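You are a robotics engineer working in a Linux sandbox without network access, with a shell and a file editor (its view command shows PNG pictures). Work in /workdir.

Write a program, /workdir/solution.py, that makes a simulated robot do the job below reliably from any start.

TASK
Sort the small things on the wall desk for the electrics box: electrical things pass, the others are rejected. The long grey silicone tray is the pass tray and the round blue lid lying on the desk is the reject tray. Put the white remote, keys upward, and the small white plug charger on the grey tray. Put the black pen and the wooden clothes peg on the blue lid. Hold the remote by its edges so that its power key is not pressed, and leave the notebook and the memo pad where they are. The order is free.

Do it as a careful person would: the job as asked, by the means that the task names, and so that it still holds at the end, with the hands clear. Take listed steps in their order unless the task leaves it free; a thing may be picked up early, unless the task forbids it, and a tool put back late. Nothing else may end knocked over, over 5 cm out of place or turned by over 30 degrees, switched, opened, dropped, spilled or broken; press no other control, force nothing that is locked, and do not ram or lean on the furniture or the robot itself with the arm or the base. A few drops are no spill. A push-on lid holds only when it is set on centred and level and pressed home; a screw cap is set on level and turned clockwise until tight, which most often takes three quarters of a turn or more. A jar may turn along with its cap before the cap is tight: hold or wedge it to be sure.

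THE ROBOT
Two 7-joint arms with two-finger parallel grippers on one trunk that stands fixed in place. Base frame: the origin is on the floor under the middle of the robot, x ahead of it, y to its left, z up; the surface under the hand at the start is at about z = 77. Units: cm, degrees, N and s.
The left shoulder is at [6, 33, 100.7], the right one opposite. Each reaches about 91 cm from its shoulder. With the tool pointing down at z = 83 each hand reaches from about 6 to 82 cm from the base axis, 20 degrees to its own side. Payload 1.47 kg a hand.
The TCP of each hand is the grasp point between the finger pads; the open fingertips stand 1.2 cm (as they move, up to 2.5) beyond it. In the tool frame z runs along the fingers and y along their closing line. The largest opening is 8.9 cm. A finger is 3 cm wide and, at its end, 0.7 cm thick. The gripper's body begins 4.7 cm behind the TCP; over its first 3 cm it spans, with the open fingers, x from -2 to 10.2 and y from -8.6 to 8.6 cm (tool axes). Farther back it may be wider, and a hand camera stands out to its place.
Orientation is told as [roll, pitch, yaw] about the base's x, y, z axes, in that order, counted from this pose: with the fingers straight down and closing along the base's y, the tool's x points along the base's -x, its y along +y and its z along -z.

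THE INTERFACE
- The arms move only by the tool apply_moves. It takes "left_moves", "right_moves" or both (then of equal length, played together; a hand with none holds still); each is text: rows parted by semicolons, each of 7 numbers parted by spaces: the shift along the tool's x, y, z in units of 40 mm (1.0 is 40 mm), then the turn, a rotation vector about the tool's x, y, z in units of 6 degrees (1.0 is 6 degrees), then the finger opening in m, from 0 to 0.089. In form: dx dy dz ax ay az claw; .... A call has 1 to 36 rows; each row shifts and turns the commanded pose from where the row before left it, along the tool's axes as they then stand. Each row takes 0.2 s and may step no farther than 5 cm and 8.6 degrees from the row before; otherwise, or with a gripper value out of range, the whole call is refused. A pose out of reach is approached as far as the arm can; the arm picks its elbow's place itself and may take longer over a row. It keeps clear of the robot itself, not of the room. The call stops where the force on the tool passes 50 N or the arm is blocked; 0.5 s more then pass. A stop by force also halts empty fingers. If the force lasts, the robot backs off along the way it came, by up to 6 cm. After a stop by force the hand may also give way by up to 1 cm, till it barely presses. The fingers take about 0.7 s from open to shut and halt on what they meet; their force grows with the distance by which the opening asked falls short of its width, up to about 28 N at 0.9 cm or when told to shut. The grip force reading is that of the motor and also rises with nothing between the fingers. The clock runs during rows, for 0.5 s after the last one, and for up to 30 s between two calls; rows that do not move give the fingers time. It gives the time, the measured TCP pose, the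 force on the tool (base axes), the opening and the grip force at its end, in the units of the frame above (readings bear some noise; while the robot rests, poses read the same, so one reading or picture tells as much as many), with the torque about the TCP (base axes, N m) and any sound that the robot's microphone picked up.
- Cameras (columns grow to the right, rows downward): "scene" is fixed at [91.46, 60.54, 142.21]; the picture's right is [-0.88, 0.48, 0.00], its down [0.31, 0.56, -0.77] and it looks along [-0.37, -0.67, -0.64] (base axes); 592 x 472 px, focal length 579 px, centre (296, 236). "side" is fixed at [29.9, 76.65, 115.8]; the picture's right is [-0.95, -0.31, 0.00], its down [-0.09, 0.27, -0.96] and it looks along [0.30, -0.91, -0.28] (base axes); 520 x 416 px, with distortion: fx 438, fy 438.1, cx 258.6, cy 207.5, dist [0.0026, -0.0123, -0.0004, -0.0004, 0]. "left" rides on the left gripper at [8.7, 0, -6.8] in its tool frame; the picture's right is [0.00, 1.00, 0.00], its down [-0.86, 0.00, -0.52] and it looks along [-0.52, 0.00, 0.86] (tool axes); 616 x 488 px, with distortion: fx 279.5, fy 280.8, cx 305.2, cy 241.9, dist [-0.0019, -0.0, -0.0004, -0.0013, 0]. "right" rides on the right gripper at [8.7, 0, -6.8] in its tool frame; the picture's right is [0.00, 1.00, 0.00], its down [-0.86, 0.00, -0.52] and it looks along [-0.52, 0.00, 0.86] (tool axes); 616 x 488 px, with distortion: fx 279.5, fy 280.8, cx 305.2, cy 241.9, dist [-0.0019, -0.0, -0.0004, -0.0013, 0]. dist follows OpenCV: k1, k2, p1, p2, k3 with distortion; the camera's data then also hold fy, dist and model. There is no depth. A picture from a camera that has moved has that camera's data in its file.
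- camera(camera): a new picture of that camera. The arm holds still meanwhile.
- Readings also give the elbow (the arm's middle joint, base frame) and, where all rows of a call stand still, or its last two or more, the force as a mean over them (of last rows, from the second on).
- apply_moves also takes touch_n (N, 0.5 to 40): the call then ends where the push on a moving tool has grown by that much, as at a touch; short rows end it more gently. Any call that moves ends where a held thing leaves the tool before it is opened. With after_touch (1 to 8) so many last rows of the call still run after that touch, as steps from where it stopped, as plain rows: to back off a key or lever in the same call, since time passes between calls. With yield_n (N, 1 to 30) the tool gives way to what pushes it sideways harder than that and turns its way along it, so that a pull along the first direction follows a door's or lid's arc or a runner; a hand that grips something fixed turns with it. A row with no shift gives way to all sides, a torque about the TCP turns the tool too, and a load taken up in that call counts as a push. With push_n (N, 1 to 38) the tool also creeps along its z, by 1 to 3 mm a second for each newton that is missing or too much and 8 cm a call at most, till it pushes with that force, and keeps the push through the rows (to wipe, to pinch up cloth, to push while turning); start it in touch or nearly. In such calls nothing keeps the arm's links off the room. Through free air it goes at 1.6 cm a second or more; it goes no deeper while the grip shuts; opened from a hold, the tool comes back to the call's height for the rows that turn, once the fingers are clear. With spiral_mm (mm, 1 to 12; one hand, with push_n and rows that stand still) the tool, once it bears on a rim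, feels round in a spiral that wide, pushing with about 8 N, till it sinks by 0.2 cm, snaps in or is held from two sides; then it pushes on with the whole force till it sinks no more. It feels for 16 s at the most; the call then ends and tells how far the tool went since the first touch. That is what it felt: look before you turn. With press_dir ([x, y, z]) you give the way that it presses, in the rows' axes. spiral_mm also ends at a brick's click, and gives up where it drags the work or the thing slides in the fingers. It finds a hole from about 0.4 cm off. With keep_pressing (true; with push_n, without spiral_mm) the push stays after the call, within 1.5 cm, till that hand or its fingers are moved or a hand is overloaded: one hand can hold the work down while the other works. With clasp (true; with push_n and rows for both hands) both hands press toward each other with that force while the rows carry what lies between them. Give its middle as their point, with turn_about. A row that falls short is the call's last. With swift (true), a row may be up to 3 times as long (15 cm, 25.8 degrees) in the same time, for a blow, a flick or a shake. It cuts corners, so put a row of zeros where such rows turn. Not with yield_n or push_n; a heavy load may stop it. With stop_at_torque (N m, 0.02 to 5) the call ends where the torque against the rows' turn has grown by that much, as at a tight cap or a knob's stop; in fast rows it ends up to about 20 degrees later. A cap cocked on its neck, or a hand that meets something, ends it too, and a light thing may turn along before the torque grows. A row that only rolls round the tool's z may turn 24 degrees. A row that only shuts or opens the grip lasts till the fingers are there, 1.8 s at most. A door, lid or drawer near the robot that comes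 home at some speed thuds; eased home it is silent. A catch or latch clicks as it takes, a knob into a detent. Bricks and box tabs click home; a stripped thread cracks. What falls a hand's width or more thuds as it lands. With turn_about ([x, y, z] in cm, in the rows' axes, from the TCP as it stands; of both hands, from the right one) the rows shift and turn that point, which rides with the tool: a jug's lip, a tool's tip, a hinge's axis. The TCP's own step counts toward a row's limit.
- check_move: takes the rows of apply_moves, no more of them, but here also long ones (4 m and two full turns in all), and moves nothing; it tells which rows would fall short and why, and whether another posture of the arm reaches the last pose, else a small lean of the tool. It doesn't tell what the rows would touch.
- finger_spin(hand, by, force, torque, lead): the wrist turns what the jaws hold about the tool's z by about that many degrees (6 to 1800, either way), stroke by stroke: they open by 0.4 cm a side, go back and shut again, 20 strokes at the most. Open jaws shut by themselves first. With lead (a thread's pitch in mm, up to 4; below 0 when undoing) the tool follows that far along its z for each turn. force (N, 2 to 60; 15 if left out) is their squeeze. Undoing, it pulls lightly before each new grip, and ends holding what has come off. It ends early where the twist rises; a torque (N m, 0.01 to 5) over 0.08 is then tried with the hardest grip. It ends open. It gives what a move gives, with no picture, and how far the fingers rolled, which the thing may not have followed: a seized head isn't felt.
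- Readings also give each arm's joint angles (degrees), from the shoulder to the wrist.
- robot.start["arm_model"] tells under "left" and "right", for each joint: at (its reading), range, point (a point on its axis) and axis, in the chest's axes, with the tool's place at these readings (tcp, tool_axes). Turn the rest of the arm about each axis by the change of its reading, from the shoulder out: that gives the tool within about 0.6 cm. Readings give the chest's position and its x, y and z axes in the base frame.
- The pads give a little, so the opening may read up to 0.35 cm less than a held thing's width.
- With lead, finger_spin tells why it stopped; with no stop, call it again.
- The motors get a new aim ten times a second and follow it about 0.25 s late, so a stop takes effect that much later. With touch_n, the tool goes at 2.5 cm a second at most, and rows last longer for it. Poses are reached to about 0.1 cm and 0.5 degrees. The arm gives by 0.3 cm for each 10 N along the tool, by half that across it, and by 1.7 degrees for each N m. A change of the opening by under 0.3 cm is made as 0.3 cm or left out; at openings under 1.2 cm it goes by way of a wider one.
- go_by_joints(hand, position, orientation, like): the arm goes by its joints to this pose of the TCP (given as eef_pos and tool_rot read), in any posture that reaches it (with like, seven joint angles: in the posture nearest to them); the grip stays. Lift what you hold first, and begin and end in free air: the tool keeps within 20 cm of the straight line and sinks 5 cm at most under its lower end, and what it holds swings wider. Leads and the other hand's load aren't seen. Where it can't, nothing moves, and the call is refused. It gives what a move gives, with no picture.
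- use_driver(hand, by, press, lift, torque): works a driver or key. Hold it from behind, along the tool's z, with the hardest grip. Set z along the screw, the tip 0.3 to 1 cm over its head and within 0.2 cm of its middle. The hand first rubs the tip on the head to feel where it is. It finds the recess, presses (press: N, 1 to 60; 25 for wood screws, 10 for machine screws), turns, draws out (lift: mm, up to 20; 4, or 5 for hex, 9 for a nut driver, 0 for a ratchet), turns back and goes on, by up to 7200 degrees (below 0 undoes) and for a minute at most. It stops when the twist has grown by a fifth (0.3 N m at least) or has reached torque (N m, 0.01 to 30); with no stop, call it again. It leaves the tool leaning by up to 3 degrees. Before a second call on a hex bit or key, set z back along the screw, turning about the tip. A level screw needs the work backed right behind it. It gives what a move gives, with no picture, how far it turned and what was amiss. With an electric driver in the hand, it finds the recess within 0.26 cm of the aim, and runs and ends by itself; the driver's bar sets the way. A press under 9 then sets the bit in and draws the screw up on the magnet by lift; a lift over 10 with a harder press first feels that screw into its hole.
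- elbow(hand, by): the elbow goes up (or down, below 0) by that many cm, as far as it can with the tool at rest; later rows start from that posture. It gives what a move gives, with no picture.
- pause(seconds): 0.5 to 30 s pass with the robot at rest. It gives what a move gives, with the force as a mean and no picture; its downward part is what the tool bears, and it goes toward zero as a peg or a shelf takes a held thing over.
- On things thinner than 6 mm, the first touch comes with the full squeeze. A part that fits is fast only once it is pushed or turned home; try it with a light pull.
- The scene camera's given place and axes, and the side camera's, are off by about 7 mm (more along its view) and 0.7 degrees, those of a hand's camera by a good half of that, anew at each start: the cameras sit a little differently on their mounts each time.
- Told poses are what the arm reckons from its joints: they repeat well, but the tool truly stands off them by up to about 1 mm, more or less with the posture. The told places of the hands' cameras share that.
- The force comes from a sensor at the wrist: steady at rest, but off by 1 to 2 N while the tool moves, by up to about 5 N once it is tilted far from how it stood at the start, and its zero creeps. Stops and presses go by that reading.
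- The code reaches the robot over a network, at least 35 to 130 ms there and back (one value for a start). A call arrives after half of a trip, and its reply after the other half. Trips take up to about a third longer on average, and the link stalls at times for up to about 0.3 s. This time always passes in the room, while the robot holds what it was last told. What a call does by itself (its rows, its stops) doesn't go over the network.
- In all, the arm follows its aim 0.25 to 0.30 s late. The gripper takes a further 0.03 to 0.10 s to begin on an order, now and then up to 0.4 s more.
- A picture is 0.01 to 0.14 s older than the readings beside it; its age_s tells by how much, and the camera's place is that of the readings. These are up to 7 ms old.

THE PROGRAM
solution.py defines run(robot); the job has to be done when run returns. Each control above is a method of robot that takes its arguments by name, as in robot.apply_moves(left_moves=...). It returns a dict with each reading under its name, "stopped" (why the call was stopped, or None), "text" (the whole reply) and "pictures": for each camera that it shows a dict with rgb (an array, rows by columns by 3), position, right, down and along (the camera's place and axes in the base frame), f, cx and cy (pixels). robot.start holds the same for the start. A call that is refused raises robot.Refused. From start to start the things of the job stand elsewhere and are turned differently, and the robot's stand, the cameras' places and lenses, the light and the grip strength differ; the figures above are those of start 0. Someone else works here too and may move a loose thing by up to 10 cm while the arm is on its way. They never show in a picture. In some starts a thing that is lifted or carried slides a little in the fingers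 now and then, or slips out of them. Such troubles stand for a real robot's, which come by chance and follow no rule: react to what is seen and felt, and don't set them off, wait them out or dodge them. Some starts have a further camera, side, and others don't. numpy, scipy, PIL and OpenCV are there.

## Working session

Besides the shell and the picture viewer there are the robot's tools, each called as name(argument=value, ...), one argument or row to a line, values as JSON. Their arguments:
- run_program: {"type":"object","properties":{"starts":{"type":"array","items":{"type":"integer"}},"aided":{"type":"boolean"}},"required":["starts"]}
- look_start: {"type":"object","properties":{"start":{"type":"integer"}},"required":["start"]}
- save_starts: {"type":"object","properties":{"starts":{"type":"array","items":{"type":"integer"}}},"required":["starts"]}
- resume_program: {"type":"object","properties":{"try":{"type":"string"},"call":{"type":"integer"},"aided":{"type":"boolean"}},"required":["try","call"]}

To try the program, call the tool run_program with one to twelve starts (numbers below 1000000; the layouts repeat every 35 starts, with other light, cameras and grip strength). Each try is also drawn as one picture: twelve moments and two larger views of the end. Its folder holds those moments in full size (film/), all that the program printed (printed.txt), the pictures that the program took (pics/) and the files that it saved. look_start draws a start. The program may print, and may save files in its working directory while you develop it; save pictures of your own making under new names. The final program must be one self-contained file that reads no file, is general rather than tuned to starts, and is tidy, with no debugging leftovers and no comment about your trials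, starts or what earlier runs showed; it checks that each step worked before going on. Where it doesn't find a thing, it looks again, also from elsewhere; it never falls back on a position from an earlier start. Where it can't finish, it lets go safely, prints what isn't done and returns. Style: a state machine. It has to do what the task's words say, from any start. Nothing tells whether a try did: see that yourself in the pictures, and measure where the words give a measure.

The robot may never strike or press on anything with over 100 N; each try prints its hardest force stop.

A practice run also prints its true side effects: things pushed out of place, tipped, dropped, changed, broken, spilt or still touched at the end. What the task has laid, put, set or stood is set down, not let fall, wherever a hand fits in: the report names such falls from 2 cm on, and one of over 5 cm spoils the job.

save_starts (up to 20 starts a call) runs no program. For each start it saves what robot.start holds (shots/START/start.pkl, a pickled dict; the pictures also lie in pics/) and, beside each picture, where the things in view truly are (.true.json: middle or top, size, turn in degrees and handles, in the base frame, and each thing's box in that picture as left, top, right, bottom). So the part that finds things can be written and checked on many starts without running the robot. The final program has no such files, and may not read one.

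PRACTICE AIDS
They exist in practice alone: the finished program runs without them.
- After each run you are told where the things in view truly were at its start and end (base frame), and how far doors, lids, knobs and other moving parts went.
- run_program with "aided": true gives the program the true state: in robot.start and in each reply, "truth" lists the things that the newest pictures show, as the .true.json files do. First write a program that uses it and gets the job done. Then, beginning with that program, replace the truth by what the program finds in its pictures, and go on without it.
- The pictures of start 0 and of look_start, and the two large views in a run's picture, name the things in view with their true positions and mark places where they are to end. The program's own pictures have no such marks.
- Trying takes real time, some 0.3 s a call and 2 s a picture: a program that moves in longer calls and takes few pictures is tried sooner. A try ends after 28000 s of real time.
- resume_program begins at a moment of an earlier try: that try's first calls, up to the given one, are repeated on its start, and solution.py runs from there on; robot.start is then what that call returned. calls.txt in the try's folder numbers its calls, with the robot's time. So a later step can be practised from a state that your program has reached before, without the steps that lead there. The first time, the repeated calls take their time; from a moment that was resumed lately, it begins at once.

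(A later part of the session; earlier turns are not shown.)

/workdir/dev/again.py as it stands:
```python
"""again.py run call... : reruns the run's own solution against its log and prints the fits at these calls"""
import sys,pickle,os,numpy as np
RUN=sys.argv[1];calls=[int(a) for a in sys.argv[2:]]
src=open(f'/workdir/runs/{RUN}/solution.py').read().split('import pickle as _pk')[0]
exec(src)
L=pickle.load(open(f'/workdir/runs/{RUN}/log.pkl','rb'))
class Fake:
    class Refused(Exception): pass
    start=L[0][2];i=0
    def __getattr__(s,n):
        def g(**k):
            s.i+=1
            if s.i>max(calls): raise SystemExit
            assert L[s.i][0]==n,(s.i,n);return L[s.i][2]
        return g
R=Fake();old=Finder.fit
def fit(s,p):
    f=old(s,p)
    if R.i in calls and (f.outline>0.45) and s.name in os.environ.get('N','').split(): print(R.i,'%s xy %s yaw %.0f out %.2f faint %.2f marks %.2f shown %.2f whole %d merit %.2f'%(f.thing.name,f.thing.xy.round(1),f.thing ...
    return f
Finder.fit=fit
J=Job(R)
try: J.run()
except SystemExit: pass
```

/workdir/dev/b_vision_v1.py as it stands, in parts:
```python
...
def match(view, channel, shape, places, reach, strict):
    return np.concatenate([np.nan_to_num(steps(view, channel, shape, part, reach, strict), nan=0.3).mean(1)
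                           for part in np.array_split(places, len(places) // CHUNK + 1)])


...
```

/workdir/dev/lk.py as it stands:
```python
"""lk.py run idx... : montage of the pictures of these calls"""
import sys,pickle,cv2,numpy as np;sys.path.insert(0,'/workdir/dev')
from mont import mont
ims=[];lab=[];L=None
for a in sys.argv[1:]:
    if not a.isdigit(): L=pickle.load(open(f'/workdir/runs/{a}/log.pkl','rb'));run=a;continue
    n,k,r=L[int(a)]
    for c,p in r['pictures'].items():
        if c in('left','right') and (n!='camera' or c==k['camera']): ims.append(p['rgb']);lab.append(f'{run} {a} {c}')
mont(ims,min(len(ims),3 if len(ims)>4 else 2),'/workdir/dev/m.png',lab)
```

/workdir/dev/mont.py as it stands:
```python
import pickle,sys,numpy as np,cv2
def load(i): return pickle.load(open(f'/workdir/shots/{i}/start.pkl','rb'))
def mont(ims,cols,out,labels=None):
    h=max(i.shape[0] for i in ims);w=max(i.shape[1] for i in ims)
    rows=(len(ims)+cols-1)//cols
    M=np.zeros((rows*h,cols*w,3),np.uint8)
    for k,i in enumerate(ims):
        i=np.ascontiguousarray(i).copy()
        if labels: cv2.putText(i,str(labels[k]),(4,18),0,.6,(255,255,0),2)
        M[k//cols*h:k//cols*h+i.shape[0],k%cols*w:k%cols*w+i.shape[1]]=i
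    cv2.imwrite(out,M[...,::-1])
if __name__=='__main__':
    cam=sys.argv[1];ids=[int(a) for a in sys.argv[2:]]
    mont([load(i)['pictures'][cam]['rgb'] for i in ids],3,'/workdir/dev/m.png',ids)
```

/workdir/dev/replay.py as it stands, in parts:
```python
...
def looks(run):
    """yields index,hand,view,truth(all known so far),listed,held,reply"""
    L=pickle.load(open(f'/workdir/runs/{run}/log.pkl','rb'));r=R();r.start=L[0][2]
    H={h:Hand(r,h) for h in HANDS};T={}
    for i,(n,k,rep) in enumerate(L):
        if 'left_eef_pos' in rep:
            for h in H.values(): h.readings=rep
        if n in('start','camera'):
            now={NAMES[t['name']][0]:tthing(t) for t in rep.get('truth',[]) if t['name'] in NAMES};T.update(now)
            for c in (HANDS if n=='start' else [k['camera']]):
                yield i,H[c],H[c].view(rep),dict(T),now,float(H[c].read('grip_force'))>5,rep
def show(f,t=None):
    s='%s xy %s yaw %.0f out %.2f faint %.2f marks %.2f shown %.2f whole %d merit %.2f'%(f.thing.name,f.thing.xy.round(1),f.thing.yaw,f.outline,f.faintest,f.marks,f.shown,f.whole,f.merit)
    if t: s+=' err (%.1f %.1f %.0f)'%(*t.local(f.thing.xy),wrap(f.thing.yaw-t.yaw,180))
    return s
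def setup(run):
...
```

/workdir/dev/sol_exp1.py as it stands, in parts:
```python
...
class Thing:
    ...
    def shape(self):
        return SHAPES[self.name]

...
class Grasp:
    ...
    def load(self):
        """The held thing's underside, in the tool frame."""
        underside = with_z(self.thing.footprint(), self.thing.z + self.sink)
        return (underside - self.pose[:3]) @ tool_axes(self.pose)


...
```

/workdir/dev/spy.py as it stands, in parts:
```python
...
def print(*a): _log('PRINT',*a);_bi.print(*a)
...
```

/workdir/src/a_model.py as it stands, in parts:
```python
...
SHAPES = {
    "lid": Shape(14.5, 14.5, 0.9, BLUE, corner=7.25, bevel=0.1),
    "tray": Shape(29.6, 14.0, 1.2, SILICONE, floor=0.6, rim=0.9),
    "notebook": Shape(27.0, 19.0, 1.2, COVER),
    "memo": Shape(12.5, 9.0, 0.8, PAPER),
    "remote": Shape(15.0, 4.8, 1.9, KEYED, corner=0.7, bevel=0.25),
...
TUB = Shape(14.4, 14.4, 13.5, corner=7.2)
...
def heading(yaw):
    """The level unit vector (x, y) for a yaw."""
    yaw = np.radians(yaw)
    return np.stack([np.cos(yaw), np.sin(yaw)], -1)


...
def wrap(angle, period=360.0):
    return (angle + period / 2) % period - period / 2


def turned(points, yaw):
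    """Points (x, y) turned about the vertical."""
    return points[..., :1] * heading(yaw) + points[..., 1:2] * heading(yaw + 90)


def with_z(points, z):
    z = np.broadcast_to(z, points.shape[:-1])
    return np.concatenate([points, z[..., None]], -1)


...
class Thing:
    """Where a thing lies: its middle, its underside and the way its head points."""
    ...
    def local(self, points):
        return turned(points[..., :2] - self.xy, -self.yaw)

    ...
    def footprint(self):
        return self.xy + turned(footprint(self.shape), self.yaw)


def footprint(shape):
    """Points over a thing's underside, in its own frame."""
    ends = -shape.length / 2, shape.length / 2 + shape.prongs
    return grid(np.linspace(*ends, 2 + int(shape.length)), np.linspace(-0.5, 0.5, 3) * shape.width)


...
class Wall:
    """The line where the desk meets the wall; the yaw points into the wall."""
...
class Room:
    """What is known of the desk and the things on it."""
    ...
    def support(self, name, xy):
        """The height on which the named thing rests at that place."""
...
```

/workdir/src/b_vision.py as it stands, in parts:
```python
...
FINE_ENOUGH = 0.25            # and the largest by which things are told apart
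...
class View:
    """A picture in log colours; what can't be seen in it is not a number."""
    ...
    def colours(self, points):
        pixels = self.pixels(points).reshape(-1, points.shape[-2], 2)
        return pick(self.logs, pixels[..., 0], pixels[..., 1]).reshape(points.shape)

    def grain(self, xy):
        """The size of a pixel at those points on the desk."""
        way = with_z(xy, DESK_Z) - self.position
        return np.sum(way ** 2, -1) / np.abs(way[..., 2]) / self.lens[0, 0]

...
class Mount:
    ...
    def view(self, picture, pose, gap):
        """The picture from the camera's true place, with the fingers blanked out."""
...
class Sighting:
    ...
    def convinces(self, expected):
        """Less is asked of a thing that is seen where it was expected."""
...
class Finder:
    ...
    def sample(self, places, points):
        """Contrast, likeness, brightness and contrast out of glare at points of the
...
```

```bash
cd /workdir && grep -vE "^   \." runs/010_start13/dbg.txt | cut -c1-220 | sed -n 18,90p
```

```text
  plan peg right [71.4, -27.6, 80.0, -81.4, 35.0, 0.0] open 3.2 w 1.4 foot 77.0 cost 3.8 spot [77.5, -10.9, 77.9, 30.0] cpu 1.8
APPROACH
  look 23 right peg(0.2 -0.1 0) | sought | cpu 0.3
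  plan peg right [71.1, -27.8, 80.0, -81.9, 35.0, 0.0] open 3.2 w 1.4 foot 77.0 cost 2.3 spot [77.5, -10.9, 77.9, 30.0] cpu 0.7
GRASP
  look 25 right peg(0.2 -0.6 10) BAD | sought | cpu 0.2
PRINT Trouble in GRASP: the peg is not where it was
RECOVER
  look 27 right peg(0.2 -0.1 -0) | sought | cpu 0.2
SURVEY
CHOOSE
  plan peg right [70.6, -26.2, 80.1, -82.0, 25.0, 5.0] open 3.2 w 1.4 foot 77.0 cost 3.5 spot [78.0, -10.7, 77.9, 20.0] cpu 1.5
APPROACH
  look 29 right peg(0.2 -0.1 1) | sought | cpu 0.2
  plan peg right [70.6, -26.2, 80.1, -81.5, 25.0, 5.0] open 3.2 w 1.4 foot 77.0 cost 3.5 spot [78.0, -10.7, 77.9, 20.0] cpu 1.4
GRASP
  look 31 right  | sought | cpu 0.2
PRINT Trouble in GRASP: the peg is not where it was
RECOVER
  look 33 right peg(0.1 -0.1 0) | sought | cpu 0.2
SURVEY
CHOOSE
  plan peg right [71.1, -28.1, 79.9, 98.2, -15.0, 0.0] open 3.2 w 1.4 foot 77.0 cost 2.0 spot [77.0, -11.3, 77.9, 40.0] cpu 2.0
APPROACH
  look 35 right peg(-0.2 0.0 0) | sought | cpu 0.2
  plan peg right [71.2, -27.7, 79.9, 98.2, -15.0, 0.0] open 3.2 w 1.4 foot 77.0 cost 0.5 spot [77.0, -11.3, 77.9, 40.0] cpu 1.6
GRASP
  look 37 right peg(-0.2 0.0 0) | sought | cpu 0.1
CARRY
  look 44 right lid(-0.2 -0.1 0) pen(-0.1 0.3 0) | sought | cpu 0.2
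PLACE
  look 49 right lid(-0.2 -0.2 0) pen=(-0.1 0.3 0) peg(-0.3 -0.1 -1) | sought | cpu 0.3
SURVEY
CHOOSE
  plan remote left [65.8, 7.3, 80.6, 44.7, 0.0, 0.0] open 6.8 w 4.8 foot 78.2 cost 1.5 spot [50.9, -11.8, 77.6, 314.3] cpu 0.5
APPROACH
  look 53 left notebook=(0.3 -0.3 -0) memo=(0.3 -0.4 -2) remote(0.4 0.0 -0) | sought | cpu 0.4
  plan remote left [65.8, 7.6, 80.6, 45.0, 0.0, 0.0] open 6.8 w 4.8 foot 78.2 cost 0.0 spot [50.9, -11.8, 77.6, 314.3] cpu 0.3
GRASP
  look 55 left remote(0.3 0.1 -2) | sought | cpu 0.2
CARRY
  look 61 left  | sought | cpu 0.2
PLACE
  look 66 left remote(0.3 0.1 -1) | sought | cpu 0.3
SURVEY
CHOOSE
  plan charger left [88.8, 26.4, 80.3, 42.9, 45.0, -10.0] open 6.0 w 3.6 foot 77.0 cost 7.6 spot [59.3, -20.4, 77.6, 314.3] cpu 0.8
APPROACH
  look 68 left charger MOVED(8.3)(0.0 0.2 -13) BAD tub(0.4 0.1 0) | sought | cpu 0.4
  plan charger left [93.1, 31.7, 79.9, 17.8, 55.0, -5.0] open 6.0 w 3.6 foot 77.0 cost 10.7 spot [59.3, -20.4, 77.6, 314.3] cpu 0.2
CHOOSE
  plan charger left [93.1, 31.7, 79.9, 17.8, 55.0, -5.0] open 6.0 w 3.6 foot 77.0 cost 10.7 spot [59.3, -20.4, 77.6, 314.3] cpu 0.2
APPROACH
  look 70 left charger MOVED(1.8)(0.1 0.2 -1) tub(0.6 -0.1 0) | sought | cpu 0.3
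  NO PLAN charger (array([95.6, 33. ]), 390)
CHOOSE
  NO PLAN charger (array([95.6, 33. ]), 390)
CHECK
SURVEY
  look 72 left lid(0.3 0.3 0) notebook=(0.3 -0.3 -0) memo(0.4 -0.5 -1) pen(-0.4 0.1 -0) peg(0.2 -0.4 -1) | sought charger remote tray | cpu 0.6
  look 74 left lid=(0.3 0.3 0) tray(-0.1 -0.3 0) notebook=(0.3 -0.3 -0) memo(0.4 -0.6 -1) remote(0.3 0.2 -1) pen=(-0.4 0.1 -0) peg=(0.2 -0.4 -1) | sought charger | cpu 0.4
  look 76 left charger(0.1 0.2 1) tub(0.3 -0.0 0) | sought | cpu 0.3
CHOOSE
  NO PLAN charger (array([95.6, 33. ]), 392)
CHECK
SURVEY
  look 78 left lid(0.3 0.3 0) notebook=(0.3 -0.3 -0) memo(0.4 -0.4 -1) pen(-0.4 0.1 -1) peg(0.2 -0.3 -0) | sought charger remote tray | cpu 0.6
  look 80 left lid=(0.3 0.3 0) tray(-0.1 -0.3 0) notebook=(0.3 -0.3 -0) memo(0.4 -0.6 -1) remote(0.3 0.2 -1) pen=(-0.4 0.1 -1) peg=(0.2 -0.3 -0) | sought charger | cpu 0.4
  look 82 left charger(-0.0 0.2 1) tub(0.2 0.0 0) | sought | cpu 0.3
CHOOSE
  NO PLAN charger (array([95.4, 32.9]), 392)
CHECK
SURVEY
```

```bash
cd /workdir && python dev/lk.py 010_start9 21 23 74 81 010_start13 25 31; N=pen python dev/again.py 010_start9 21 23 25 | sort -k1,1n -k11,11r | cut -c1-120 | head -30; N=peg python dev/again.py 010_start9 72 74 81 | head; python - <<'E'
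import pickle
for i in range(20):
    s=pickle.load(open(f'/workdir/shots/{i}/start.pkl','rb'))
    print(i,[round(x) for x in s['left_joint angles']],[round(x) for x in s['right_joint angles']],s['left_eef_pos'],s['right_eef_pos'])
print(s['arm_model']['left'])
E
```

```text
Trouble in CARRY: the left hand fell short of its aim
21 pen xy [66.2  6. ] yaw 13 out 0.56 faint 0.20 marks 0.00 shown 0.72 whole 1 merit 0.77 False
21 pen xy [67.7 -0.5] yaw 170 out 0.65 faint 0.57 marks 0.00 shown 1.00 whole 1 merit 1.02 False
21 pen xy [67.7 -0.6] yaw 170 out 0.65 faint 0.57 marks 0.00 shown 1.00 whole 1 merit 1.02 False
21 pen xy [66.5 20.7] yaw 46 out 0.68 faint 0.48 marks 0.00 shown 0.47 whole 0 merit 0.91 False
21 pen xy [72.5  9.7] yaw 39 out 0.63 faint 0.47 marks 0.00 shown 0.62 whole 0 merit 0.89 False
21 pen xy [64.7 -1.3] yaw 4 out 0.60 faint 0.43 marks 0.00 shown 0.50 whole 0 merit 0.83 False
21 pen xy [69.2  7.1] yaw 39 out 0.64 faint 0.37 marks 0.00 shown 0.59 whole 0 merit 0.87 False
21 pen xy [70.4 -1.8] yaw -4 out 0.64 faint 0.26 marks 0.00 shown 0.62 whole 0 merit 0.85 False
21 pen xy [70.5 -1.2] yaw 166 out 0.70 faint 0.20 marks 0.00 shown 1.00 whole 1 merit 0.96 False
21 pen xy [73.7  3.7] yaw 102 out 0.48 faint 0.11 marks 0.00 shown 1.00 whole 1 merit 0.71 False
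23 pen xy [67.4 -0.5] yaw 171 out 0.61 faint 0.55 marks 0.00 shown 1.00 whole 1 merit 0.97 False
23 pen xy [66.5 -0.6] yaw 174 out 0.57 faint 0.50 marks 0.00 shown 1.00 whole 1 merit 0.92 False
23 pen xy [60.  14.8] yaw 44 out 0.67 faint 0.48 marks 0.00 shown 0.56 whole 0 merit 0.92 False
23 pen xy [70.3  8.4] yaw 39 out 0.68 faint 0.40 marks 0.00 shown 1.00 whole 1 merit 1.00 False
23 pen xy [72.7  9.6] yaw 39 out 0.58 faint 0.31 marks 0.00 shown 1.00 whole 1 merit 0.88 False
23 pen xy [70.4 -1.3] yaw 167 out 0.72 faint 0.20 marks 0.00 shown 1.00 whole 1 merit 0.98 False
23 pen xy [60. -1.] yaw 11 out 0.50 faint 0.18 marks 0.00 shown 1.00 whole 1 merit 0.75 False
23 pen xy [72.4 -1.7] yaw 167 out 0.55 faint 0.14 marks 0.00 shown 1.00 whole 1 merit 0.79 False
23 pen xy [74.3  3.5] yaw 114 out 0.49 faint 0.03 marks 0.00 shown 1.00 whole 1 merit 0.70 False
25 pen xy [75.7 -2.3] yaw 165 out 0.58 faint 0.51 marks 0.00 shown 0.69 whole 0 merit 0.87 False
25 pen xy [77.4 -2.9] yaw 162 out 0.52 faint 0.48 marks 0.00 shown 0.62 whole 0 merit 0.79 False
25 pen xy [70.4 -1.2] yaw 168 out 0.74 faint 0.40 marks 0.00 shown 1.00 whole 1 merit 1.06 False
25 pen xy [74.5 -2.3] yaw 162 out 0.48 faint 0.38 marks 0.00 shown 0.75 whole 0 merit 0.75 False
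25 pen xy [67.7 -0.1] yaw 161 out 0.47 faint 0.37 marks 0.00 shown 1.00 whole 1 merit 0.78 False
25 pen xy [60.6 16.2] yaw 48 out 0.56 faint 0.35 marks 0.00 shown 1.00 whole 1 merit 0.86 False
25 pen xy [59.7 14.9] yaw 45 out 0.63 faint 0.33 marks 0.00 shown 1.00 whole 1 merit 0.92 False
25 pen xy [56.2 23.9] yaw 102 out 0.61 faint 0.30 marks 0.00 shown 0.47 whole 0 merit 0.79 False
25 pen xy [78.3 -7.6] yaw 117 out 0.52 faint 0.19 marks 0.00 shown 0.53 whole 0 merit 0.69 False
25 pen xy [72.5 -1.7] yaw 167 out 0.51 faint 0.03 marks 0.00 shown 1.00 whole 1 merit 0.71 False
Trouble in CARRY: the left hand fell short of its aim
Trouble in SURVEY: the left hand fell short of its aim
Trouble in SURVEY: the left hand fell short of its aim
72 peg xy [ 58.1 -23.8] yaw 97 out 0.48 faint 0.24 marks 1.00 shown 1.00 whole 1 merit 1.25 False
72 peg xy [ 58.1 -23.8] yaw 96 out 0.48 faint 0.23 marks 1.00 shown 1.00 whole 1 merit 1.25 False
Trouble in GRASP: the peg is not where it was
Trouble in GRASP: the peg is not where it was
0 [43, -8, -26, 121, -4, 66, -161] [66, -18, -36, 116, -10, 79, -147] [47.97, 21.11, 98.84] [43.28, -16.38, 106.12]
1 [49, -12, -21, 120, -5, 72, -150] [66, -20, -36, 117, -12, 80, -147] [43.78, 15.11, 102.17] [42.8, -17.56, 106.47]
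2 [73, -23, -44, 125, -16, 73, -143] [93, -35, -67, 124, -33, 74, -140] [42.65, 18.02, 101.46] [46.55, -23.49, 97.83]
3 [58, -23, -20, 119, -8, 83, -140] [66, -17, -37, 119, -10, 74, -147] [36.92, 13.08, 108.32] [43.47, -15.95, 103.4]
4 [44, -22, -9, 120, -3, 81, -144] [95, -37, -64, 127, -34, 74, -134] [37.0, 12.9, 107.39] [44.5, -20.74, 97.87]
5 [71, -29, -42, 126, -20, 78, -143] [53, -20, -16, 118, -6, 81, -141] [41.37, 20.73, 103.3] [37.36, -11.73, 107.73]
6 [72, -28, -56, 128, -24, 70, -152] [30, 2, 5, 104, 0, 74, -145] [45.61, 27.84, 98.44] [46.0, -4.88, 103.02]
7 [69, -37, -40, 128, -23, 83, -142] [-60, 28, 81, 104, -28, 73, -151] [39.34, 24.33, 104.33] [56.53, -25.42, 98.39]
8 [73, -24, -44, 126, -18, 72, -143] [88, -38, -55, 118, -30, 87, -138] [42.28, 18.73, 100.98] [43.84, -23.64, 106.05]
9 [113, -35, -92, 104, -36, 77, -151] [26, -3, 4, 117, 0, 67, -150] [56.74, 30.15, 98.19] [45.21, -9.63, 99.2]
10 [72, -25, -42, 123, -17, 77, -143] [-49, 32, 71, 94, -31, 77, -153] [42.11, 19.07, 103.7] [60.6, -27.05, 98.7]
11 [101, -46, -69, 120, -43, 83, -133] [29, -1, 4, 107, 0, 73, -147] [47.39, 24.56, 99.11] [45.76, -6.84, 103.0]
12 [49, -13, -21, 114, -5, 78, -150] [66, -24, -38, 123, -15, 77, -146] [43.77, 14.99, 105.8] [41.92, -19.51, 103.81]
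13 [82, -32, -46, 116, -23, 88, -138] [66, -15, -37, 122, -10, 71, -147] [41.52, 20.48, 108.65] [43.68, -15.27, 101.37]
14 [50, -18, -13, 116, -4, 82, -141] [92, -33, -72, 111, -31, 82, -152] [37.65, 10.68, 108.24] [50.75, -30.81, 103.03]
15 [72, -29, -43, 128, -20, 75, -143] [67, -13, -38, 123, -9, 68, -147] [41.45, 20.6, 101.79] [43.92, -14.65, 99.65]
16 [49, -13, -21, 117, -5, 75, -150] [93, -35, -67, 123, -33, 75, -140] [43.77, 15.09, 104.47] [47.02, -24.09, 98.56]
17 [71, -31, -40, 120, -20, 85, -143] [34, -6, -5, 120, -1, 66, -151] [40.83, 21.83, 107.41] [44.7, -12.03, 98.76]
18 [82, -21, -60, 125, -20, 67, -148] [44, -8, -15, 115, -2, 73, -150] [46.52, 22.15, 97.73] [44.57, -12.38, 102.96]
19 [73, -24, -43, 123, -16, 76, -143] [66, -19, -36, 117, -11, 79, -147] [42.46, 18.42, 103.15] [43.0, -17.13, 106.0]
{'at': [72.63, -23.9, -42.8, 122.86, -16.5, 75.7, -143.45], 'range': [[-175.0, 175.0], [-116.0, 118.0], [-175.0, 175.0], [-3.0, 181.0], [-175.0, 175.0], [-95.0, 178.0], [-175.0, 175.0]], 'point': [[6.0, 33.0, 0.0], [6.0, 33.0, 0.0], [2.46, 44.33, 26.79], [6.91, 42.03, 28.35], [36.36, 22.94, 27.11], [36.36, 22.94, 27.11], [42.47, 18.41, 17.42]], 'axis': [[0.0, 0.0, -1.0], [0.9544, 0.2985, 0.0], [0.1209, -0.3866, -0.9143], [0.5148, 0.8119, -0.2752], [-0.7786, 0.5772, 0.2464], [0.5956, 0.8033, 0.0001], [-0.0005, 0.0003, 1.0]], 'slides': [False, False, False, False, False, False, False], 'tcp': [42.48, 18.41, 2.44], 'tool_axes': [[-1.0, 0.0, -0.0005], [0.0, 1.0, -0.0003], [0.0005, -0.0003, -1.0]]}
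```

View /workdir/dev/m.png

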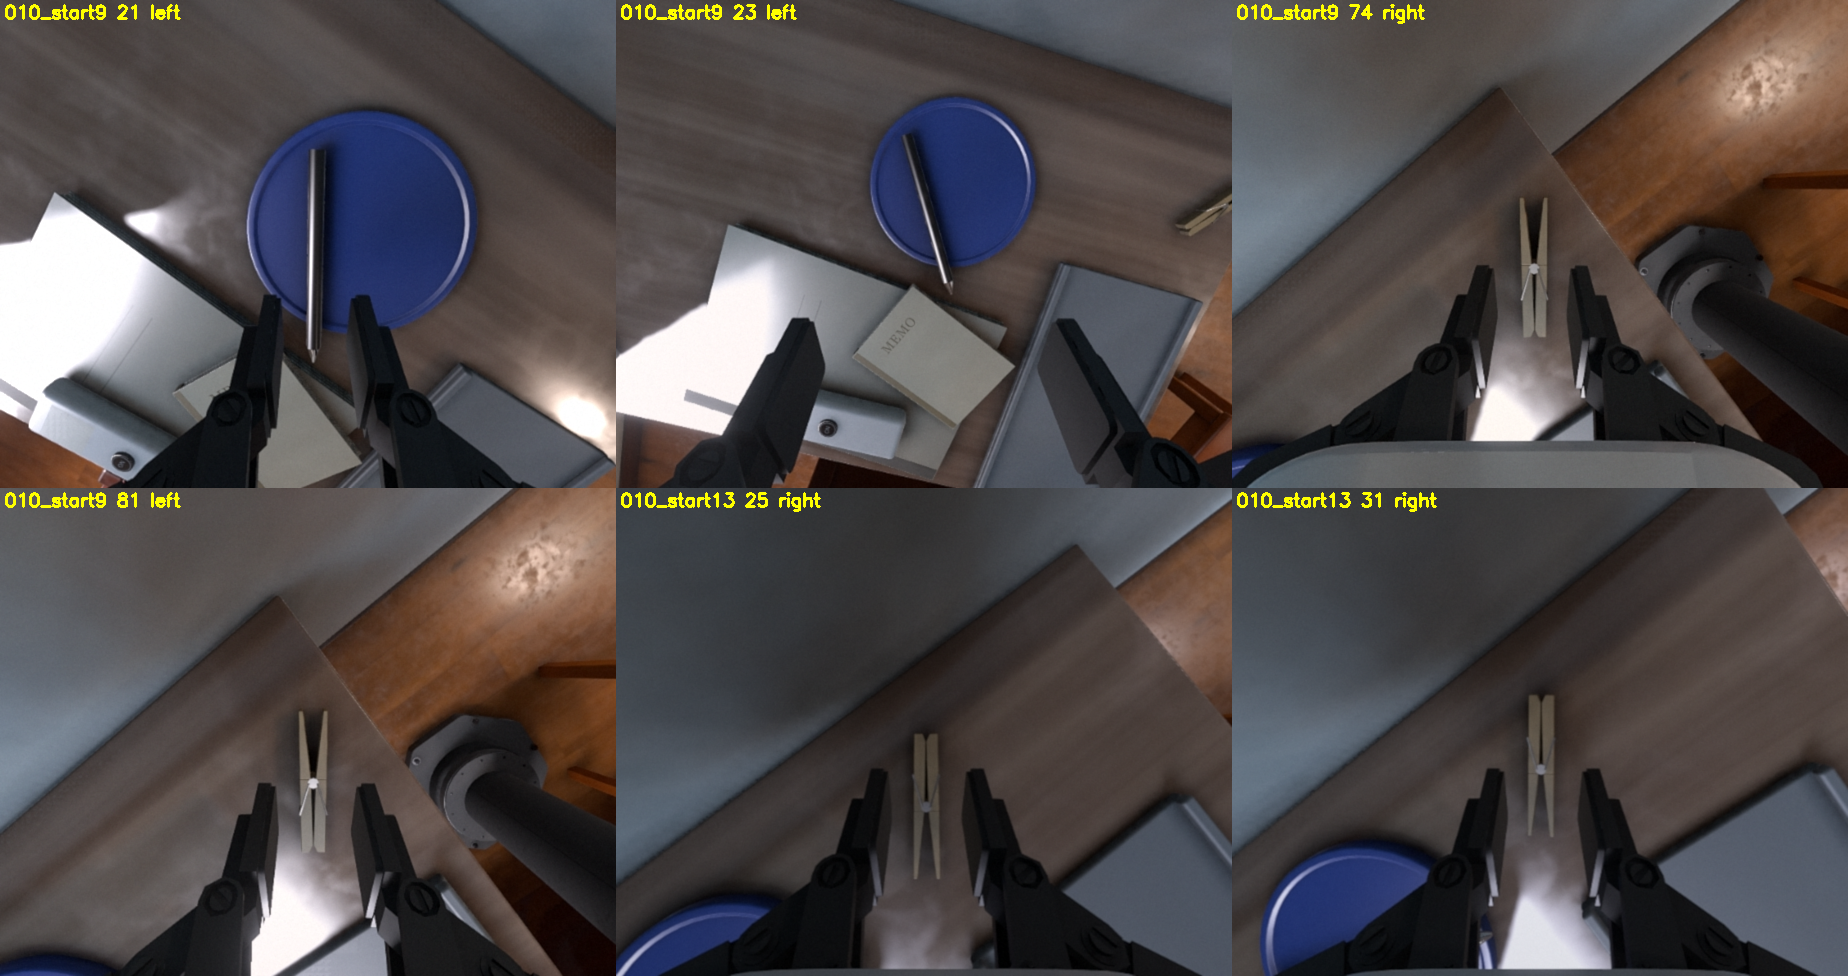

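```bash
cd /workdir/dev && cat > mkset.py <<'E'
# caches the looks of logged runs: picture views with the true room
from replay import *
import glob,re,os
cv2.setNumThreads(1)
os.makedirs('set',exist_ok=True)
for d in sorted(glob.glob('/workdir/runs/'+sys.argv[2]))[int(sys.argv[1])::2]:
    run=d.split('/')[-1];st=None;kind={};cur=None;out=[]
    if os.path.exists(f'set/{run}.pkl') or not os.path.exists(d+'/log.pkl'): continue
    if os.path.exists(d+'/dbg.txt'):
      for l in open(d+'/dbg.txt'):
        if re.match(r'[A-Z]+$',l): st=l.strip()
        if l.startswith('  plan'): cur=l.split()[1]
        if l.startswith('  look') and l.split()[1].isdigit(): kind[int(l.split()[1])]=(st,cur)
    for i,h,v,T,now,held,rep,room,sight in setup(run):
        if held or not now: continue
        vd=dict(v.__dict__);vd['logs']=vd['logs'].astype(np.float16)
        out.append((run,i,kind.get(i,(None,None)),vd,{n:(t.xy,t.z,t.yaw,t.error) for n,t in T.items()},list(now),(room.wall.yaw,room.wall.offset)))
    pickle.dump(out,open(f'set/{run}.pkl','wb'))
E
cat > dset.py <<'E'
from replay import *
import glob
cv2.setNumThreads(1)
np.set_printoptions(precision=2,suppress=True,linewidth=200)
def items(pat='*',part=None):
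    fs=sorted(glob.glob(f'/workdir/dev/set/{pat}.pkl'))
    for f in fs if part is None else fs[part::2]:
        for run,i,kind,vd,T,now,wall in pickle.load(open(f,'rb')):
            v=View.__new__(View);v.__dict__.update(vd);v.logs=v.logs.astype(np.float32)
            room=Room();room.wall=Wall(*wall);room.things={n:Thing(n,SHAPES.get(n,TUB),xy,z,yaw,.4) for n,(xy,z,yaw,tilt) in T.items()}
            yield run,i,kind,v,room,now,{n:t[3] for n,t in T.items()}
def visible(v,t): return np.isfinite(v.colours(with_z(t.footprint(),t.top))[:,0]).mean()
E
(python mkset.py 0 '0*' & python mkset.py 1 '0*'; wait) 2>&1 | tail -5; du -sh set; ls set | wc -l; df -h /workdir | tail -1
```

```text
                                ~~~~~^^^^^
  File "/workdir/dev/replay.py", line 24, in looks
    yield i,H[c],H[c].view(rep),dict(T),now,float(H[c].read('grip_force'))>5,rep
            ~^^^
KeyError: 'scene'
4.0K	set
0
/dev/vda        252G  2.5G   79G   4% /
```

```bash
cd /workdir/dev && sed -i "s/for c in (HANDS if n=='start' else \[k\['camera'\]\]):/for c in (HANDS if n=='start' else [c for c in [k['camera']] if c in HANDS]):/" replay.py && (python mkset.py 0 '0*' & python mkset.py 1 '0*'; wait) 2>&1 | tail -5; du -sh set; ls set | wc -l
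cat > pg.py <<'E'
from dset import *
name=sys.argv[1];rng=np.random.default_rng(0)
data=[(run,i,kind,v,room,tilt) for run,i,kind,v,room,now,tilt in items() if name in now and visible(v,room.things[name])>.9 and v.grain(room.things[name].xy)<FINE_ENOUGH and (tilt[name]<8 or name=='pen')]
print(len(data))
def evaluate(label,shape,F=Finder,verbose=False):
    A=[];B=[];rng=np.random.default_rng(0)
    for run,i,kind,v,room,tilt in data:
        t=room.things[name];f=F(v,room,name,shape)
        fit=f.fit(np.array([*(t.xy+rng.normal(0,.25,2)),t.z,t.yaw+rng.normal(0,2)]));e=t.local(fit.thing.xy)
        A.append((fit.outline,fit.faintest,fit.marks,fit.merit,abs(e[0]),abs(e[1]),abs(wrap(fit.thing.yaw-t.yaw,180)),fit.convinces(True),fit.convinces(False),v.grain(t.xy),t.z))
        if verbose and (not fit.convinces(False) or abs(e[1])>.6): print(run,i,kind,show(fit,t),'grain %.2f z %.1f'%(v.grain(t.xy),t.z))
        for _ in range(2):
            xy=t.xy+rng.uniform(3,8)*heading(rng.uniform(0,360))
            fit=f.fit(np.array([*xy,room.support(name,xy),t.yaw+rng.normal(0,8)]))
            if np.linalg.norm(fit.thing.xy-t.xy)>1.5 and fit.shown>.55: B.append((fit.outline,fit.faintest,fit.marks,fit.convinces(True)))
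    A=np.array(A,float);B=np.array(B,float)
    print(label,'true p3',np.percentile(A[:,:4],3,axis=0),'p15',np.percentile(A[:,:4],15,axis=0),'med',np.median(A[:,:4],0),'err p95',np.percentile(A[:,4:7],95,axis=0),'ok',A[:,7:9].mean(0),'| moved p95',np.percentile(B[:,:3],95,axis=0),'acc %.3f'%B[:,3].mean())
    return A,B
if __name__=='__main__': evaluate('base',SHAPES[name],verbose=True)
E
python pg.py peg | cut -c1-200 | tail -50
```

```text
866M	set
27
148
005_start17 3 (None, None) peg xy [ 68.5 -19.3] yaw -31 out 0.66 faint 0.51 marks 0.94 shown 0.75 whole 0 merit 1.44 err (-0.2 0.2 0) grain 0.16 z 77.0
007_start2 21 (None, None) peg xy [ 63.3 -24.2] yaw 20 out 0.45 faint 0.13 marks 0.65 shown 1.00 whole 1 merit 1.01 err (0.2 0.1 -1) grain 0.07 z 77.0
007_start5 3 (None, None) peg xy [ 63.2 -27.4] yaw -134 out 0.68 faint 0.59 marks 0.28 shown 1.00 whole 1 merit 1.20 err (-0.1 -0.3 5) grain 0.21 z 77.0
009_start1 27 ('GRASP', 'peg') peg xy [ 69.7 -23. ] yaw -124 out 0.50 faint 0.26 marks 0.97 shown 0.97 whole 1 merit 1.26 err (-0.2 -0.1 -0) grain 0.06 z 77.0
009_start2 25 ('APPROACH', 'peg') peg xy [ 63.3 -24.2] yaw 20 out 0.47 faint 0.16 marks 0.81 shown 1.00 whole 1 merit 1.12 err (0.2 0.1 -1) grain 0.07 z 77.0
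009_start2 27 ('GRASP', 'peg') peg xy [ 63.4 -24.1] yaw 21 out 0.48 faint 0.15 marks 0.83 shown 1.00 whole 1 merit 1.14 err (0.3 0.2 -0) grain 0.06 z 77.0
009_start5 27 ('GRASP', 'peg') peg xy [ 63.5 -27.5] yaw -140 out 0.49 faint 0.29 marks 0.99 shown 1.00 whole 1 merit 1.27 err (-0.2 -0.1 -1) grain 0.06 z 77.0
010_start12 25 ('GRASP', 'peg') peg xy [ 58.4 -28.2] yaw 41 out 0.53 faint 0.25 marks 1.00 shown 1.00 whole 1 merit 1.30 err (0.2 -0.1 -0) grain 0.06 z 77.0
010_start13 23 ('APPROACH', 'peg') peg xy [ 71.  -27.3] yaw -82 out 0.54 faint 0.08 marks 0.98 shown 1.00 whole 1 merit 1.26 err (0.2 -0.1 0) grain 0.07 z 77.0
010_start13 25 ('GRASP', 'peg') peg xy [ 70.5 -27.4] yaw -72 out 0.35 faint -0.01 marks 0.23 shown 0.91 whole 1 merit 0.65 err (0.2 -0.6 10) grain 0.06 z 77.0
010_start13 31 ('GRASP', 'peg') peg xy [ 70.4 -27.5] yaw 109 out 0.37 faint -0.02 marks 0.11 shown 0.84 whole 1 merit 0.58 err (0.2 -0.7 11) grain 0.06 z 77.0
010_start9 72 ('APPROACH', 'peg') peg xy [ 58.1 -23.8] yaw 96 out 0.48 faint 0.24 marks 1.00 shown 1.00 whole 1 merit 1.25 err (0.1 -0.1 -1) grain 0.07 z 77.0
010_start9 74 ('GRASP', 'peg') peg xy [ 58.1 -23.9] yaw 97 out 0.26 faint 0.12 marks 1.00 shown 1.00 whole 1 merit 0.99 err (-0.1 -0.1 0) grain 0.06 z 77.0
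010_start9 76 ('RECOVER', 'peg') peg xy [ 58.2 -23.8] yaw 97 out 0.49 faint 0.19 marks 1.00 shown 1.00 whole 1 merit 1.25 err (0.0 -0.1 -0) grain 0.07 z 77.0
010_start9 79 ('APPROACH', 'peg') peg xy [ 58.  -23.9] yaw 97 out 0.44 faint 0.18 marks 1.00 shown 1.00 whole 1 merit 1.19 err (-0.1 0.0 -0) grain 0.07 z 77.0
010_start9 81 ('GRASP', 'peg') peg xy [ 58.1 -24.1] yaw 97 out 0.23 faint 0.06 marks 1.00 shown 1.00 whole 1 merit 0.95 err (-0.2 -0.0 0) grain 0.06 z 77.0
010_start9 83 ('RECOVER', 'peg') peg xy [ 58.1 -23.9] yaw 98 out 0.48 faint 0.27 marks 1.00 shown 1.00 whole 1 merit 1.26 err (-0.1 -0.0 1) grain 0.07 z 77.0
base true p3 [0.44 0.12 0.47 1.05] p15 [0.58 0.24 0.74 1.3 ] med [0.72 0.41 0.96 1.5 ] err p95 [0.46 0.33 1.74] ok [0.98 0.89] | moved p95 [0.33 0.16 0.65] acc 0.031
```

```bash
cd /workdir/dev && cat > pg2.py <<'E'
import sys;sys.argv=['','peg']
from pg import *
class F2(Finder):
    SKIN=.2;BOTH=False
    def steps(self, places, reach, strictness):
        shape, (edge, outward) = self.shape, self.outline
        top = shape.height - shape.bevel
        outside=edge + reach * outward
        rings = [with_z(outside, top), with_z(outside, shape.bevel)]
        for inset in ([min(reach, 0.28 * shape.width)] if self.BOTH else [])+[self.SKIN]:
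            core = np.array([shape.length, shape.width]) / 2 - inset
            rings.append(with_z(np.clip(edge - inset * outward, -core, core),top))
        high, low, *insides = np.split(self.sample(places, np.vstack(rings)), len(rings), axis=1)
        camera = turned(self.view.position[:2] - places[:, :2], -places[:, 3])
        facing = camera @ outward.T > np.sum(edge * outward, 1)
        ground = np.where(facing, low[..., 3], high[..., 3])
        return np.max([np.tanh(inside[..., 0] - ground) * (1 - strictness * (1 - inside[..., 1])) for inside in insides], 0)
S=SHAPES['peg']
for both in (False,True):
    F2.BOTH=both
    for c in ((0,-4,8),(1,-4,8),(2,-3,8),(2,-2,12),(0,-3,14)):
        evaluate(f'{both} {c}',replace(S,looks=replace(S.looks,contrast=c)),F2)
for c in ((1,-4,8),(2,-3,8),(2,-2,12)): evaluate(f'old {c}',replace(S,looks=replace(S.looks,contrast=c)))
E
python pg2.py | cut -c1-230; python pg.py pen | cut -c1-200 | tail -40
```

```text
148
False (0, -4, 8) true p3 [0.46 0.18 0.48 1.07] p15 [0.56 0.27 0.66 1.27] med [0.68 0.4  0.96 1.43] err p95 [0.42 0.36 1.69] ok [0.99 0.88] | moved p95 [0.3  0.13 0.71] acc 0.022
False (1, -4, 8) true p3 [0.54 0.14 0.5  1.19] p15 [0.64 0.25 0.8  1.35] med [0.72 0.34 0.97 1.49] err p95 [0.53 0.33 1.23] ok [1.   0.96] | moved p95 [0.32 0.12 0.74] acc 0.031
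False (2, -3, 8) true p3 [0.53 0.09 0.54 1.22] p15 [0.65 0.18 0.81 1.33] med [0.73 0.27 0.97 1.48] err p95 [0.52 0.33 1.2 ] ok [1.   0.92] | moved p95 [0.31 0.11 0.62] acc 0.022
False (2, -2, 12) true p3 [0.54 0.12 0.52 1.24] p15 [0.66 0.2  0.81 1.35] med [0.74 0.29 0.97 1.51] err p95 [0.52 0.32 1.19] ok [1.   0.96] | moved p95 [0.34 0.13 0.64] acc 0.031
False (0, -3, 14) true p3 [0.56 0.26 0.51 1.24] p15 [0.65 0.3  0.76 1.4 ] med [0.74 0.46 0.97 1.52] err p95 [0.48 0.33 1.62] ok [1.   0.97] | moved p95 [0.31 0.13 0.79] acc 0.036
True (0, -4, 8) true p3 [0.5  0.2  0.47 1.17] p15 [0.62 0.3  0.68 1.33] med [0.74 0.45 0.96 1.52] err p95 [0.5  0.34 2.07] ok [0.99 0.94] | moved p95 [0.35 0.21 0.7 ] acc 0.044
True (1, -4, 8) true p3 [0.63 0.2  0.51 1.34] p15 [0.71 0.27 0.75 1.43] med [0.78 0.39 0.97 1.55] err p95 [0.47 0.34 1.61] ok [1.   0.98] | moved p95 [0.38 0.19 0.74] acc 0.062
True (2, -3, 8) true p3 [0.62 0.12 0.54 1.33] p15 [0.72 0.2  0.8  1.41] med [0.77 0.31 0.97 1.53] err p95 [0.52 0.32 1.2 ] ok [1.   0.97] | moved p95 [0.4  0.21 0.69] acc 0.062
True (2, -2, 12) true p3 [0.64 0.17 0.5  1.33] p15 [0.73 0.23 0.81 1.42] med [0.79 0.32 0.97 1.55] err p95 [0.44 0.32 1.31] ok [1.   0.98] | moved p95 [0.4  0.22 0.66] acc 0.061
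True (0, -3, 14) true p3 [0.64 0.27 0.52 1.36] p15 [0.72 0.35 0.75 1.47] med [0.8  0.51 0.96 1.6 ] err p95 [0.52 0.34 1.64] ok [1.   0.98] | moved p95 [0.37 0.22 0.65] acc 0.067
old (1, -4, 8) true p3 [ 0.5  -0.01  0.51  1.18] p15 [0.64 0.1  0.81 1.34] med [0.74 0.35 0.98 1.47] err p95 [0.46 0.33 1.28] ok [0.99 0.84] | moved p95 [0.35 0.19 0.7 ] acc 0.044
old (2, -3, 8) true p3 [ 0.48 -0.21  0.45  1.12] p15 [ 0.61 -0.08  0.77  1.26] med [0.71 0.23 0.97 1.41] err p95 [0.55 0.34 1.82] ok [0.99 0.65] | moved p95 [0.36 0.2  0.63] acc 0.035
old (2, -2, 12) true p3 [ 0.51 -0.19  0.44  1.14] p15 [ 0.63 -0.04  0.81  1.29] med [0.73 0.21 0.97 1.45] err p95 [0.49 0.33 1.76] ok [1.   0.69] | moved p95 [0.37 0.19 0.62] acc 0.031
009_start2 3 ('SURVEY', None) pen xy [65.9 10.4] yaw -145 out 0.91 faint 0.83 marks 0.00 shown 1.00 whole 1 merit 1.35 err (-0.2 0.8 0) grain 0.16 z 78.2
009_start2 7 ('SURVEY', None) pen xy [65.9 10.6] yaw -145 out 0.90 faint 0.85 marks 0.00 shown 1.00 whole 1 merit 1.36 err (-0.2 0.6 -0) grain 0.13 z 78.2
009_start4 3 ('SURVEY', None) pen xy [66.2 10.2] yaw -144 out 0.80 faint 0.64 marks 0.00 shown 1.00 whole 1 merit 1.19 err (-0.2 0.8 1) grain 0.16 z 78.2
009_start4 7 ('SURVEY', None) pen xy [66.1 10.3] yaw -146 out 0.77 faint 0.66 marks 0.00 shown 1.00 whole 1 merit 1.17 err (-0.2 0.7 -1) grain 0.13 z 78.2
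009_start5 3 ('SURVEY', None) pen xy [73.9 13.9] yaw -145 out 0.87 faint 0.70 marks 0.00 shown 1.00 whole 1 merit 1.28 err (-0.4 0.7 0) grain 0.15 z 78.2
009_start5 12 ('GRASP', 'pen') pen xy [73.5 14.1] yaw -145 out 0.86 faint 0.78 marks 0.00 shown 0.75 whole 0 merit 1.25 err (-0.2 0.3 0) grain 0.06 z 78.2
009_start5 72 ('SURVEY', 'charger') pen xy [78.8 -7.8] yaw -141 out 0.70 faint 0.45 marks 0.00 shown 1.00 whole 1 merit 1.03 err (0.4 0.6 -0) grain 0.09 z 77.9
009_start6 3 ('SURVEY', None) pen xy [64.9 26.1] yaw -144 out 0.82 faint 0.70 marks 0.00 shown 1.00 whole 1 merit 1.23 err (-0.3 0.7 1) grain 0.15 z 78.2
009_start6 35 ('PLACE', 'peg') pen xy [70.2  5.6] yaw -150 out 0.76 faint 0.39 marks 0.00 shown 1.00 whole 1 merit 1.08 err (-0.4 -0.1 -0) grain 0.10 z 77.9
009_start6 58 ('SURVEY', 'peg') pen xy [70.3  5.4] yaw -150 out 0.70 faint 0.46 marks 0.00 shown 1.00 whole 1 merit 1.04 err (-0.4 0.2 -0) grain 0.15 z 77.9
010_start10 71 ('SURVEY', 'charger') pen xy [ 70.6 -10.6] yaw -151 out 0.66 faint 0.08 marks 0.00 shown 1.00 whole 1 merit 0.89 err (0.4 0.3 -1) grain 0.12 z 77.9
010_start11 70 ('SURVEY', 'charger') pen xy [68.8 -3.2] yaw -171 out 0.67 faint 0.38 marks 0.00 shown 1.00 whole 1 merit 0.99 err (-0.2 0.5 0) grain 0.12 z 77.9
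010_start12 69 ('SURVEY', 'charger') pen xy [ 74.4 -12.7] yaw -151 out 0.69 faint 0.41 marks 0.00 shown 1.00 whole 1 merit 1.02 err (-0.3 -0.2 -1) grain 0.12 z 77.9
010_start13 3 ('SURVEY', None) pen xy [74.1  7. ] yaw -144 out 0.90 faint 0.78 marks 0.00 shown 1.00 whole 1 merit 1.33 err (-0.6 0.7 1) grain 0.15 z 78.2
010_start13 49 ('PLACE', 'peg') pen xy [ 79.5 -14.1] yaw -150 out 0.83 faint 0.76 marks 0.00 shown 0.72 whole 0 merit 1.21 err (-0.5 0.3 -0) grain 0.08 z 77.9
010_start13 72 ('SURVEY', 'charger') pen xy [ 79.6 -14.4] yaw -150 out 0.72 faint 0.54 marks 0.00 shown 1.00 whole 1 merit 1.08 err (-0.5 0.6 -0) grain 0.12 z 77.9
010_start13 74 ('SURVEY', 'charger') pen xy [ 80.  -13.8] yaw -150 out 0.85 faint 0.80 marks 0.00 shown 0.62 whole 0 merit 1.21 err (-1.0 0.3 -0) grain 0.18 z 77.9
010_start13 78 ('SURVEY', 'charger') pen xy [ 79.6 -14.3] yaw -150 out 0.74 faint 0.49 marks 0.00 shown 1.00 whole 1 merit 1.08 err (-0.4 0.5 -0) grain 0.12 z 77.9
010_start7 3 ('SURVEY', None) pen xy [66.7 14. ] yaw -144 out 0.80 faint 0.57 marks 0.00 shown 1.00 whole 1 merit 1.17 err (-0.0 0.7 1) grain 0.15 z 78.2
010_start7 72 ('SURVEY', 'charger') pen xy [72.1 -7. ] yaw -141 out 0.69 faint 0.33 marks 0.00 shown 1.00 whole 1 merit 0.99 err (-0.1 0.4 -1) grain 0.12 z 77.9
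010_start7 74 ('SURVEY', 'charger') pen xy [72.4 -6.8] yaw -145 out 0.64 faint 0.51 marks 0.00 shown 0.62 whole 0 merit 0.92 err (-0.5 0.5 -5) grain 0.21 z 77.9
010_start8 3 ('SURVEY', None) pen xy [65.6 10.8] yaw -144 out 0.91 faint 0.82 marks 0.00 shown 1.00 whole 1 merit 1.36 err (-0.2 0.8 1) grain 0.16 z 78.2
010_start8 7 ('SURVEY', None) pen xy [65.5 11. ] yaw -145 out 0.90 faint 0.84 marks 0.00 shown 1.00 whole 1 merit 1.35 err (-0.3 0.6 -0) grain 0.13 z 78.2
010_start8 82 ('SURVEY', 'charger') pen xy [ 71.1 -10. ] yaw -151 out 0.88 faint 0.80 marks 0.00 shown 0.66 whole 0 merit 1.25 err (-0.4 0.2 0) grain 0.19 z 77.9
010_start9 3 ('SURVEY', None) pen xy [66.3 17. ] yaw -144 out 0.83 faint 0.68 marks 0.00 shown 1.00 whole 1 merit 1.23 err (-0.1 0.7 1) grain 0.16 z 78.2
010_start9 21 ('RECOVER', 'pen') pen xy [70.5 -1.2] yaw -194 out 0.70 faint 0.20 marks 0.00 shown 1.00 whole 1 merit 0.96 err (-0.1 0.4 -1) grain 0.07 z 77.9
010_start9 23 ('SURVEY', 'pen') pen xy [70.4 -1.3] yaw -193 out 0.72 faint 0.20 marks 0.00 shown 1.00 whole 1 merit 0.98 err (-0.0 0.5 -0) grain 0.09 z 77.9
010_start9 25 ('SURVEY', 'pen') pen xy [70.4 -1.2] yaw -192 out 0.74 faint 0.40 marks 0.00 shown 1.00 whole 1 merit 1.06 err (-0.0 0.5 1) grain 0.13 z 77.9
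010_start9 27 ('SURVEY', 'pen') pen xy [70.4 -0.5] yaw -194 out 0.81 faint 0.74 marks 0.00 shown 0.69 whole 0 merit 1.17 err (0.1 -0.2 -1) grain 0.21 z 77.9
010_start9 29 ('SURVEY', 'pen') pen xy [70.5 -1.1] yaw -192 out 0.67 faint 0.54 marks 0.00 shown 1.00 whole 1 merit 1.03 err (-0.1 0.3 1) grain 0.16 z 77.9
010_start9 31 ('SURVEY', 'pen') pen xy [70.7 -1.2] yaw -193 out 0.65 faint 0.49 marks 0.00 shown 1.00 whole 1 merit 1.00 err (-0.3 0.3 -0) grain 0.17 z 77.9
010_start9 37 ('SURVEY', 'pen') pen xy [70.4 -1.3] yaw -193 out 0.72 faint 0.20 marks 0.00 shown 1.00 whole 1 merit 0.98 err (0.0 0.5 -0) grain 0.09 z 77.9
010_start9 39 ('SURVEY', 'pen') pen xy [70.4 -1.2] yaw -192 out 0.74 faint 0.39 marks 0.00 shown 1.00 whole 1 merit 1.06 err (-0.0 0.4 1) grain 0.13 z 77.9
010_start9 41 ('SURVEY', 'pen') pen xy [70.4 -0.6] yaw -194 out 0.76 faint 0.69 marks 0.00 shown 0.69 whole 0 merit 1.11 err (0.2 -0.2 -1) grain 0.21 z 77.9
010_start9 43 ('SURVEY', 'pen') pen xy [70.5 -1.1] yaw -192 out 0.67 faint 0.43 marks 0.00 shown 1.00 whole 1 merit 1.00 err (-0.0 0.3 1) grain 0.16 z 77.9
010_start9 45 ('SURVEY', 'pen') pen xy [70.7 -1.3] yaw -194 out 0.63 faint 0.37 marks 0.00 shown 1.00 whole 1 merit 0.95 err (-0.3 0.5 -1) grain 0.17 z 77.9
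010_start9 52 ('SURVEY', 'pen') pen xy [70.4 -1.3] yaw -193 out 0.70 faint 0.15 marks 0.00 shown 1.00 whole 1 merit 0.95 err (-0.0 0.5 0) grain 0.09 z 77.9
010_start9 70 ('PLACE', 'pen') pen xy [72.1 -4. ] yaw -190 out 0.66 faint 0.29 marks 0.00 shown 1.00 whole 1 merit 0.95 err (-0.8 0.3 0) grain 0.07 z 77.9
010_start9 134 ('SURVEY', 'charger') pen xy [71.5 -4. ] yaw -190 out 0.73 faint 0.51 marks 0.00 shown 1.00 whole 1 merit 1.08 err (-0.2 0.4 0) grain 0.12 z 77.9
base true p3 [0.66 0.2  0.   0.95] p15 [0.74 0.49 0.   1.09] med [0.85 0.71 0.   1.26] err p95 [0.53 0.73 1.56] ok [0.99 0.79] | moved p95 [0.57 0.46 0.  ] acc 0.060
```

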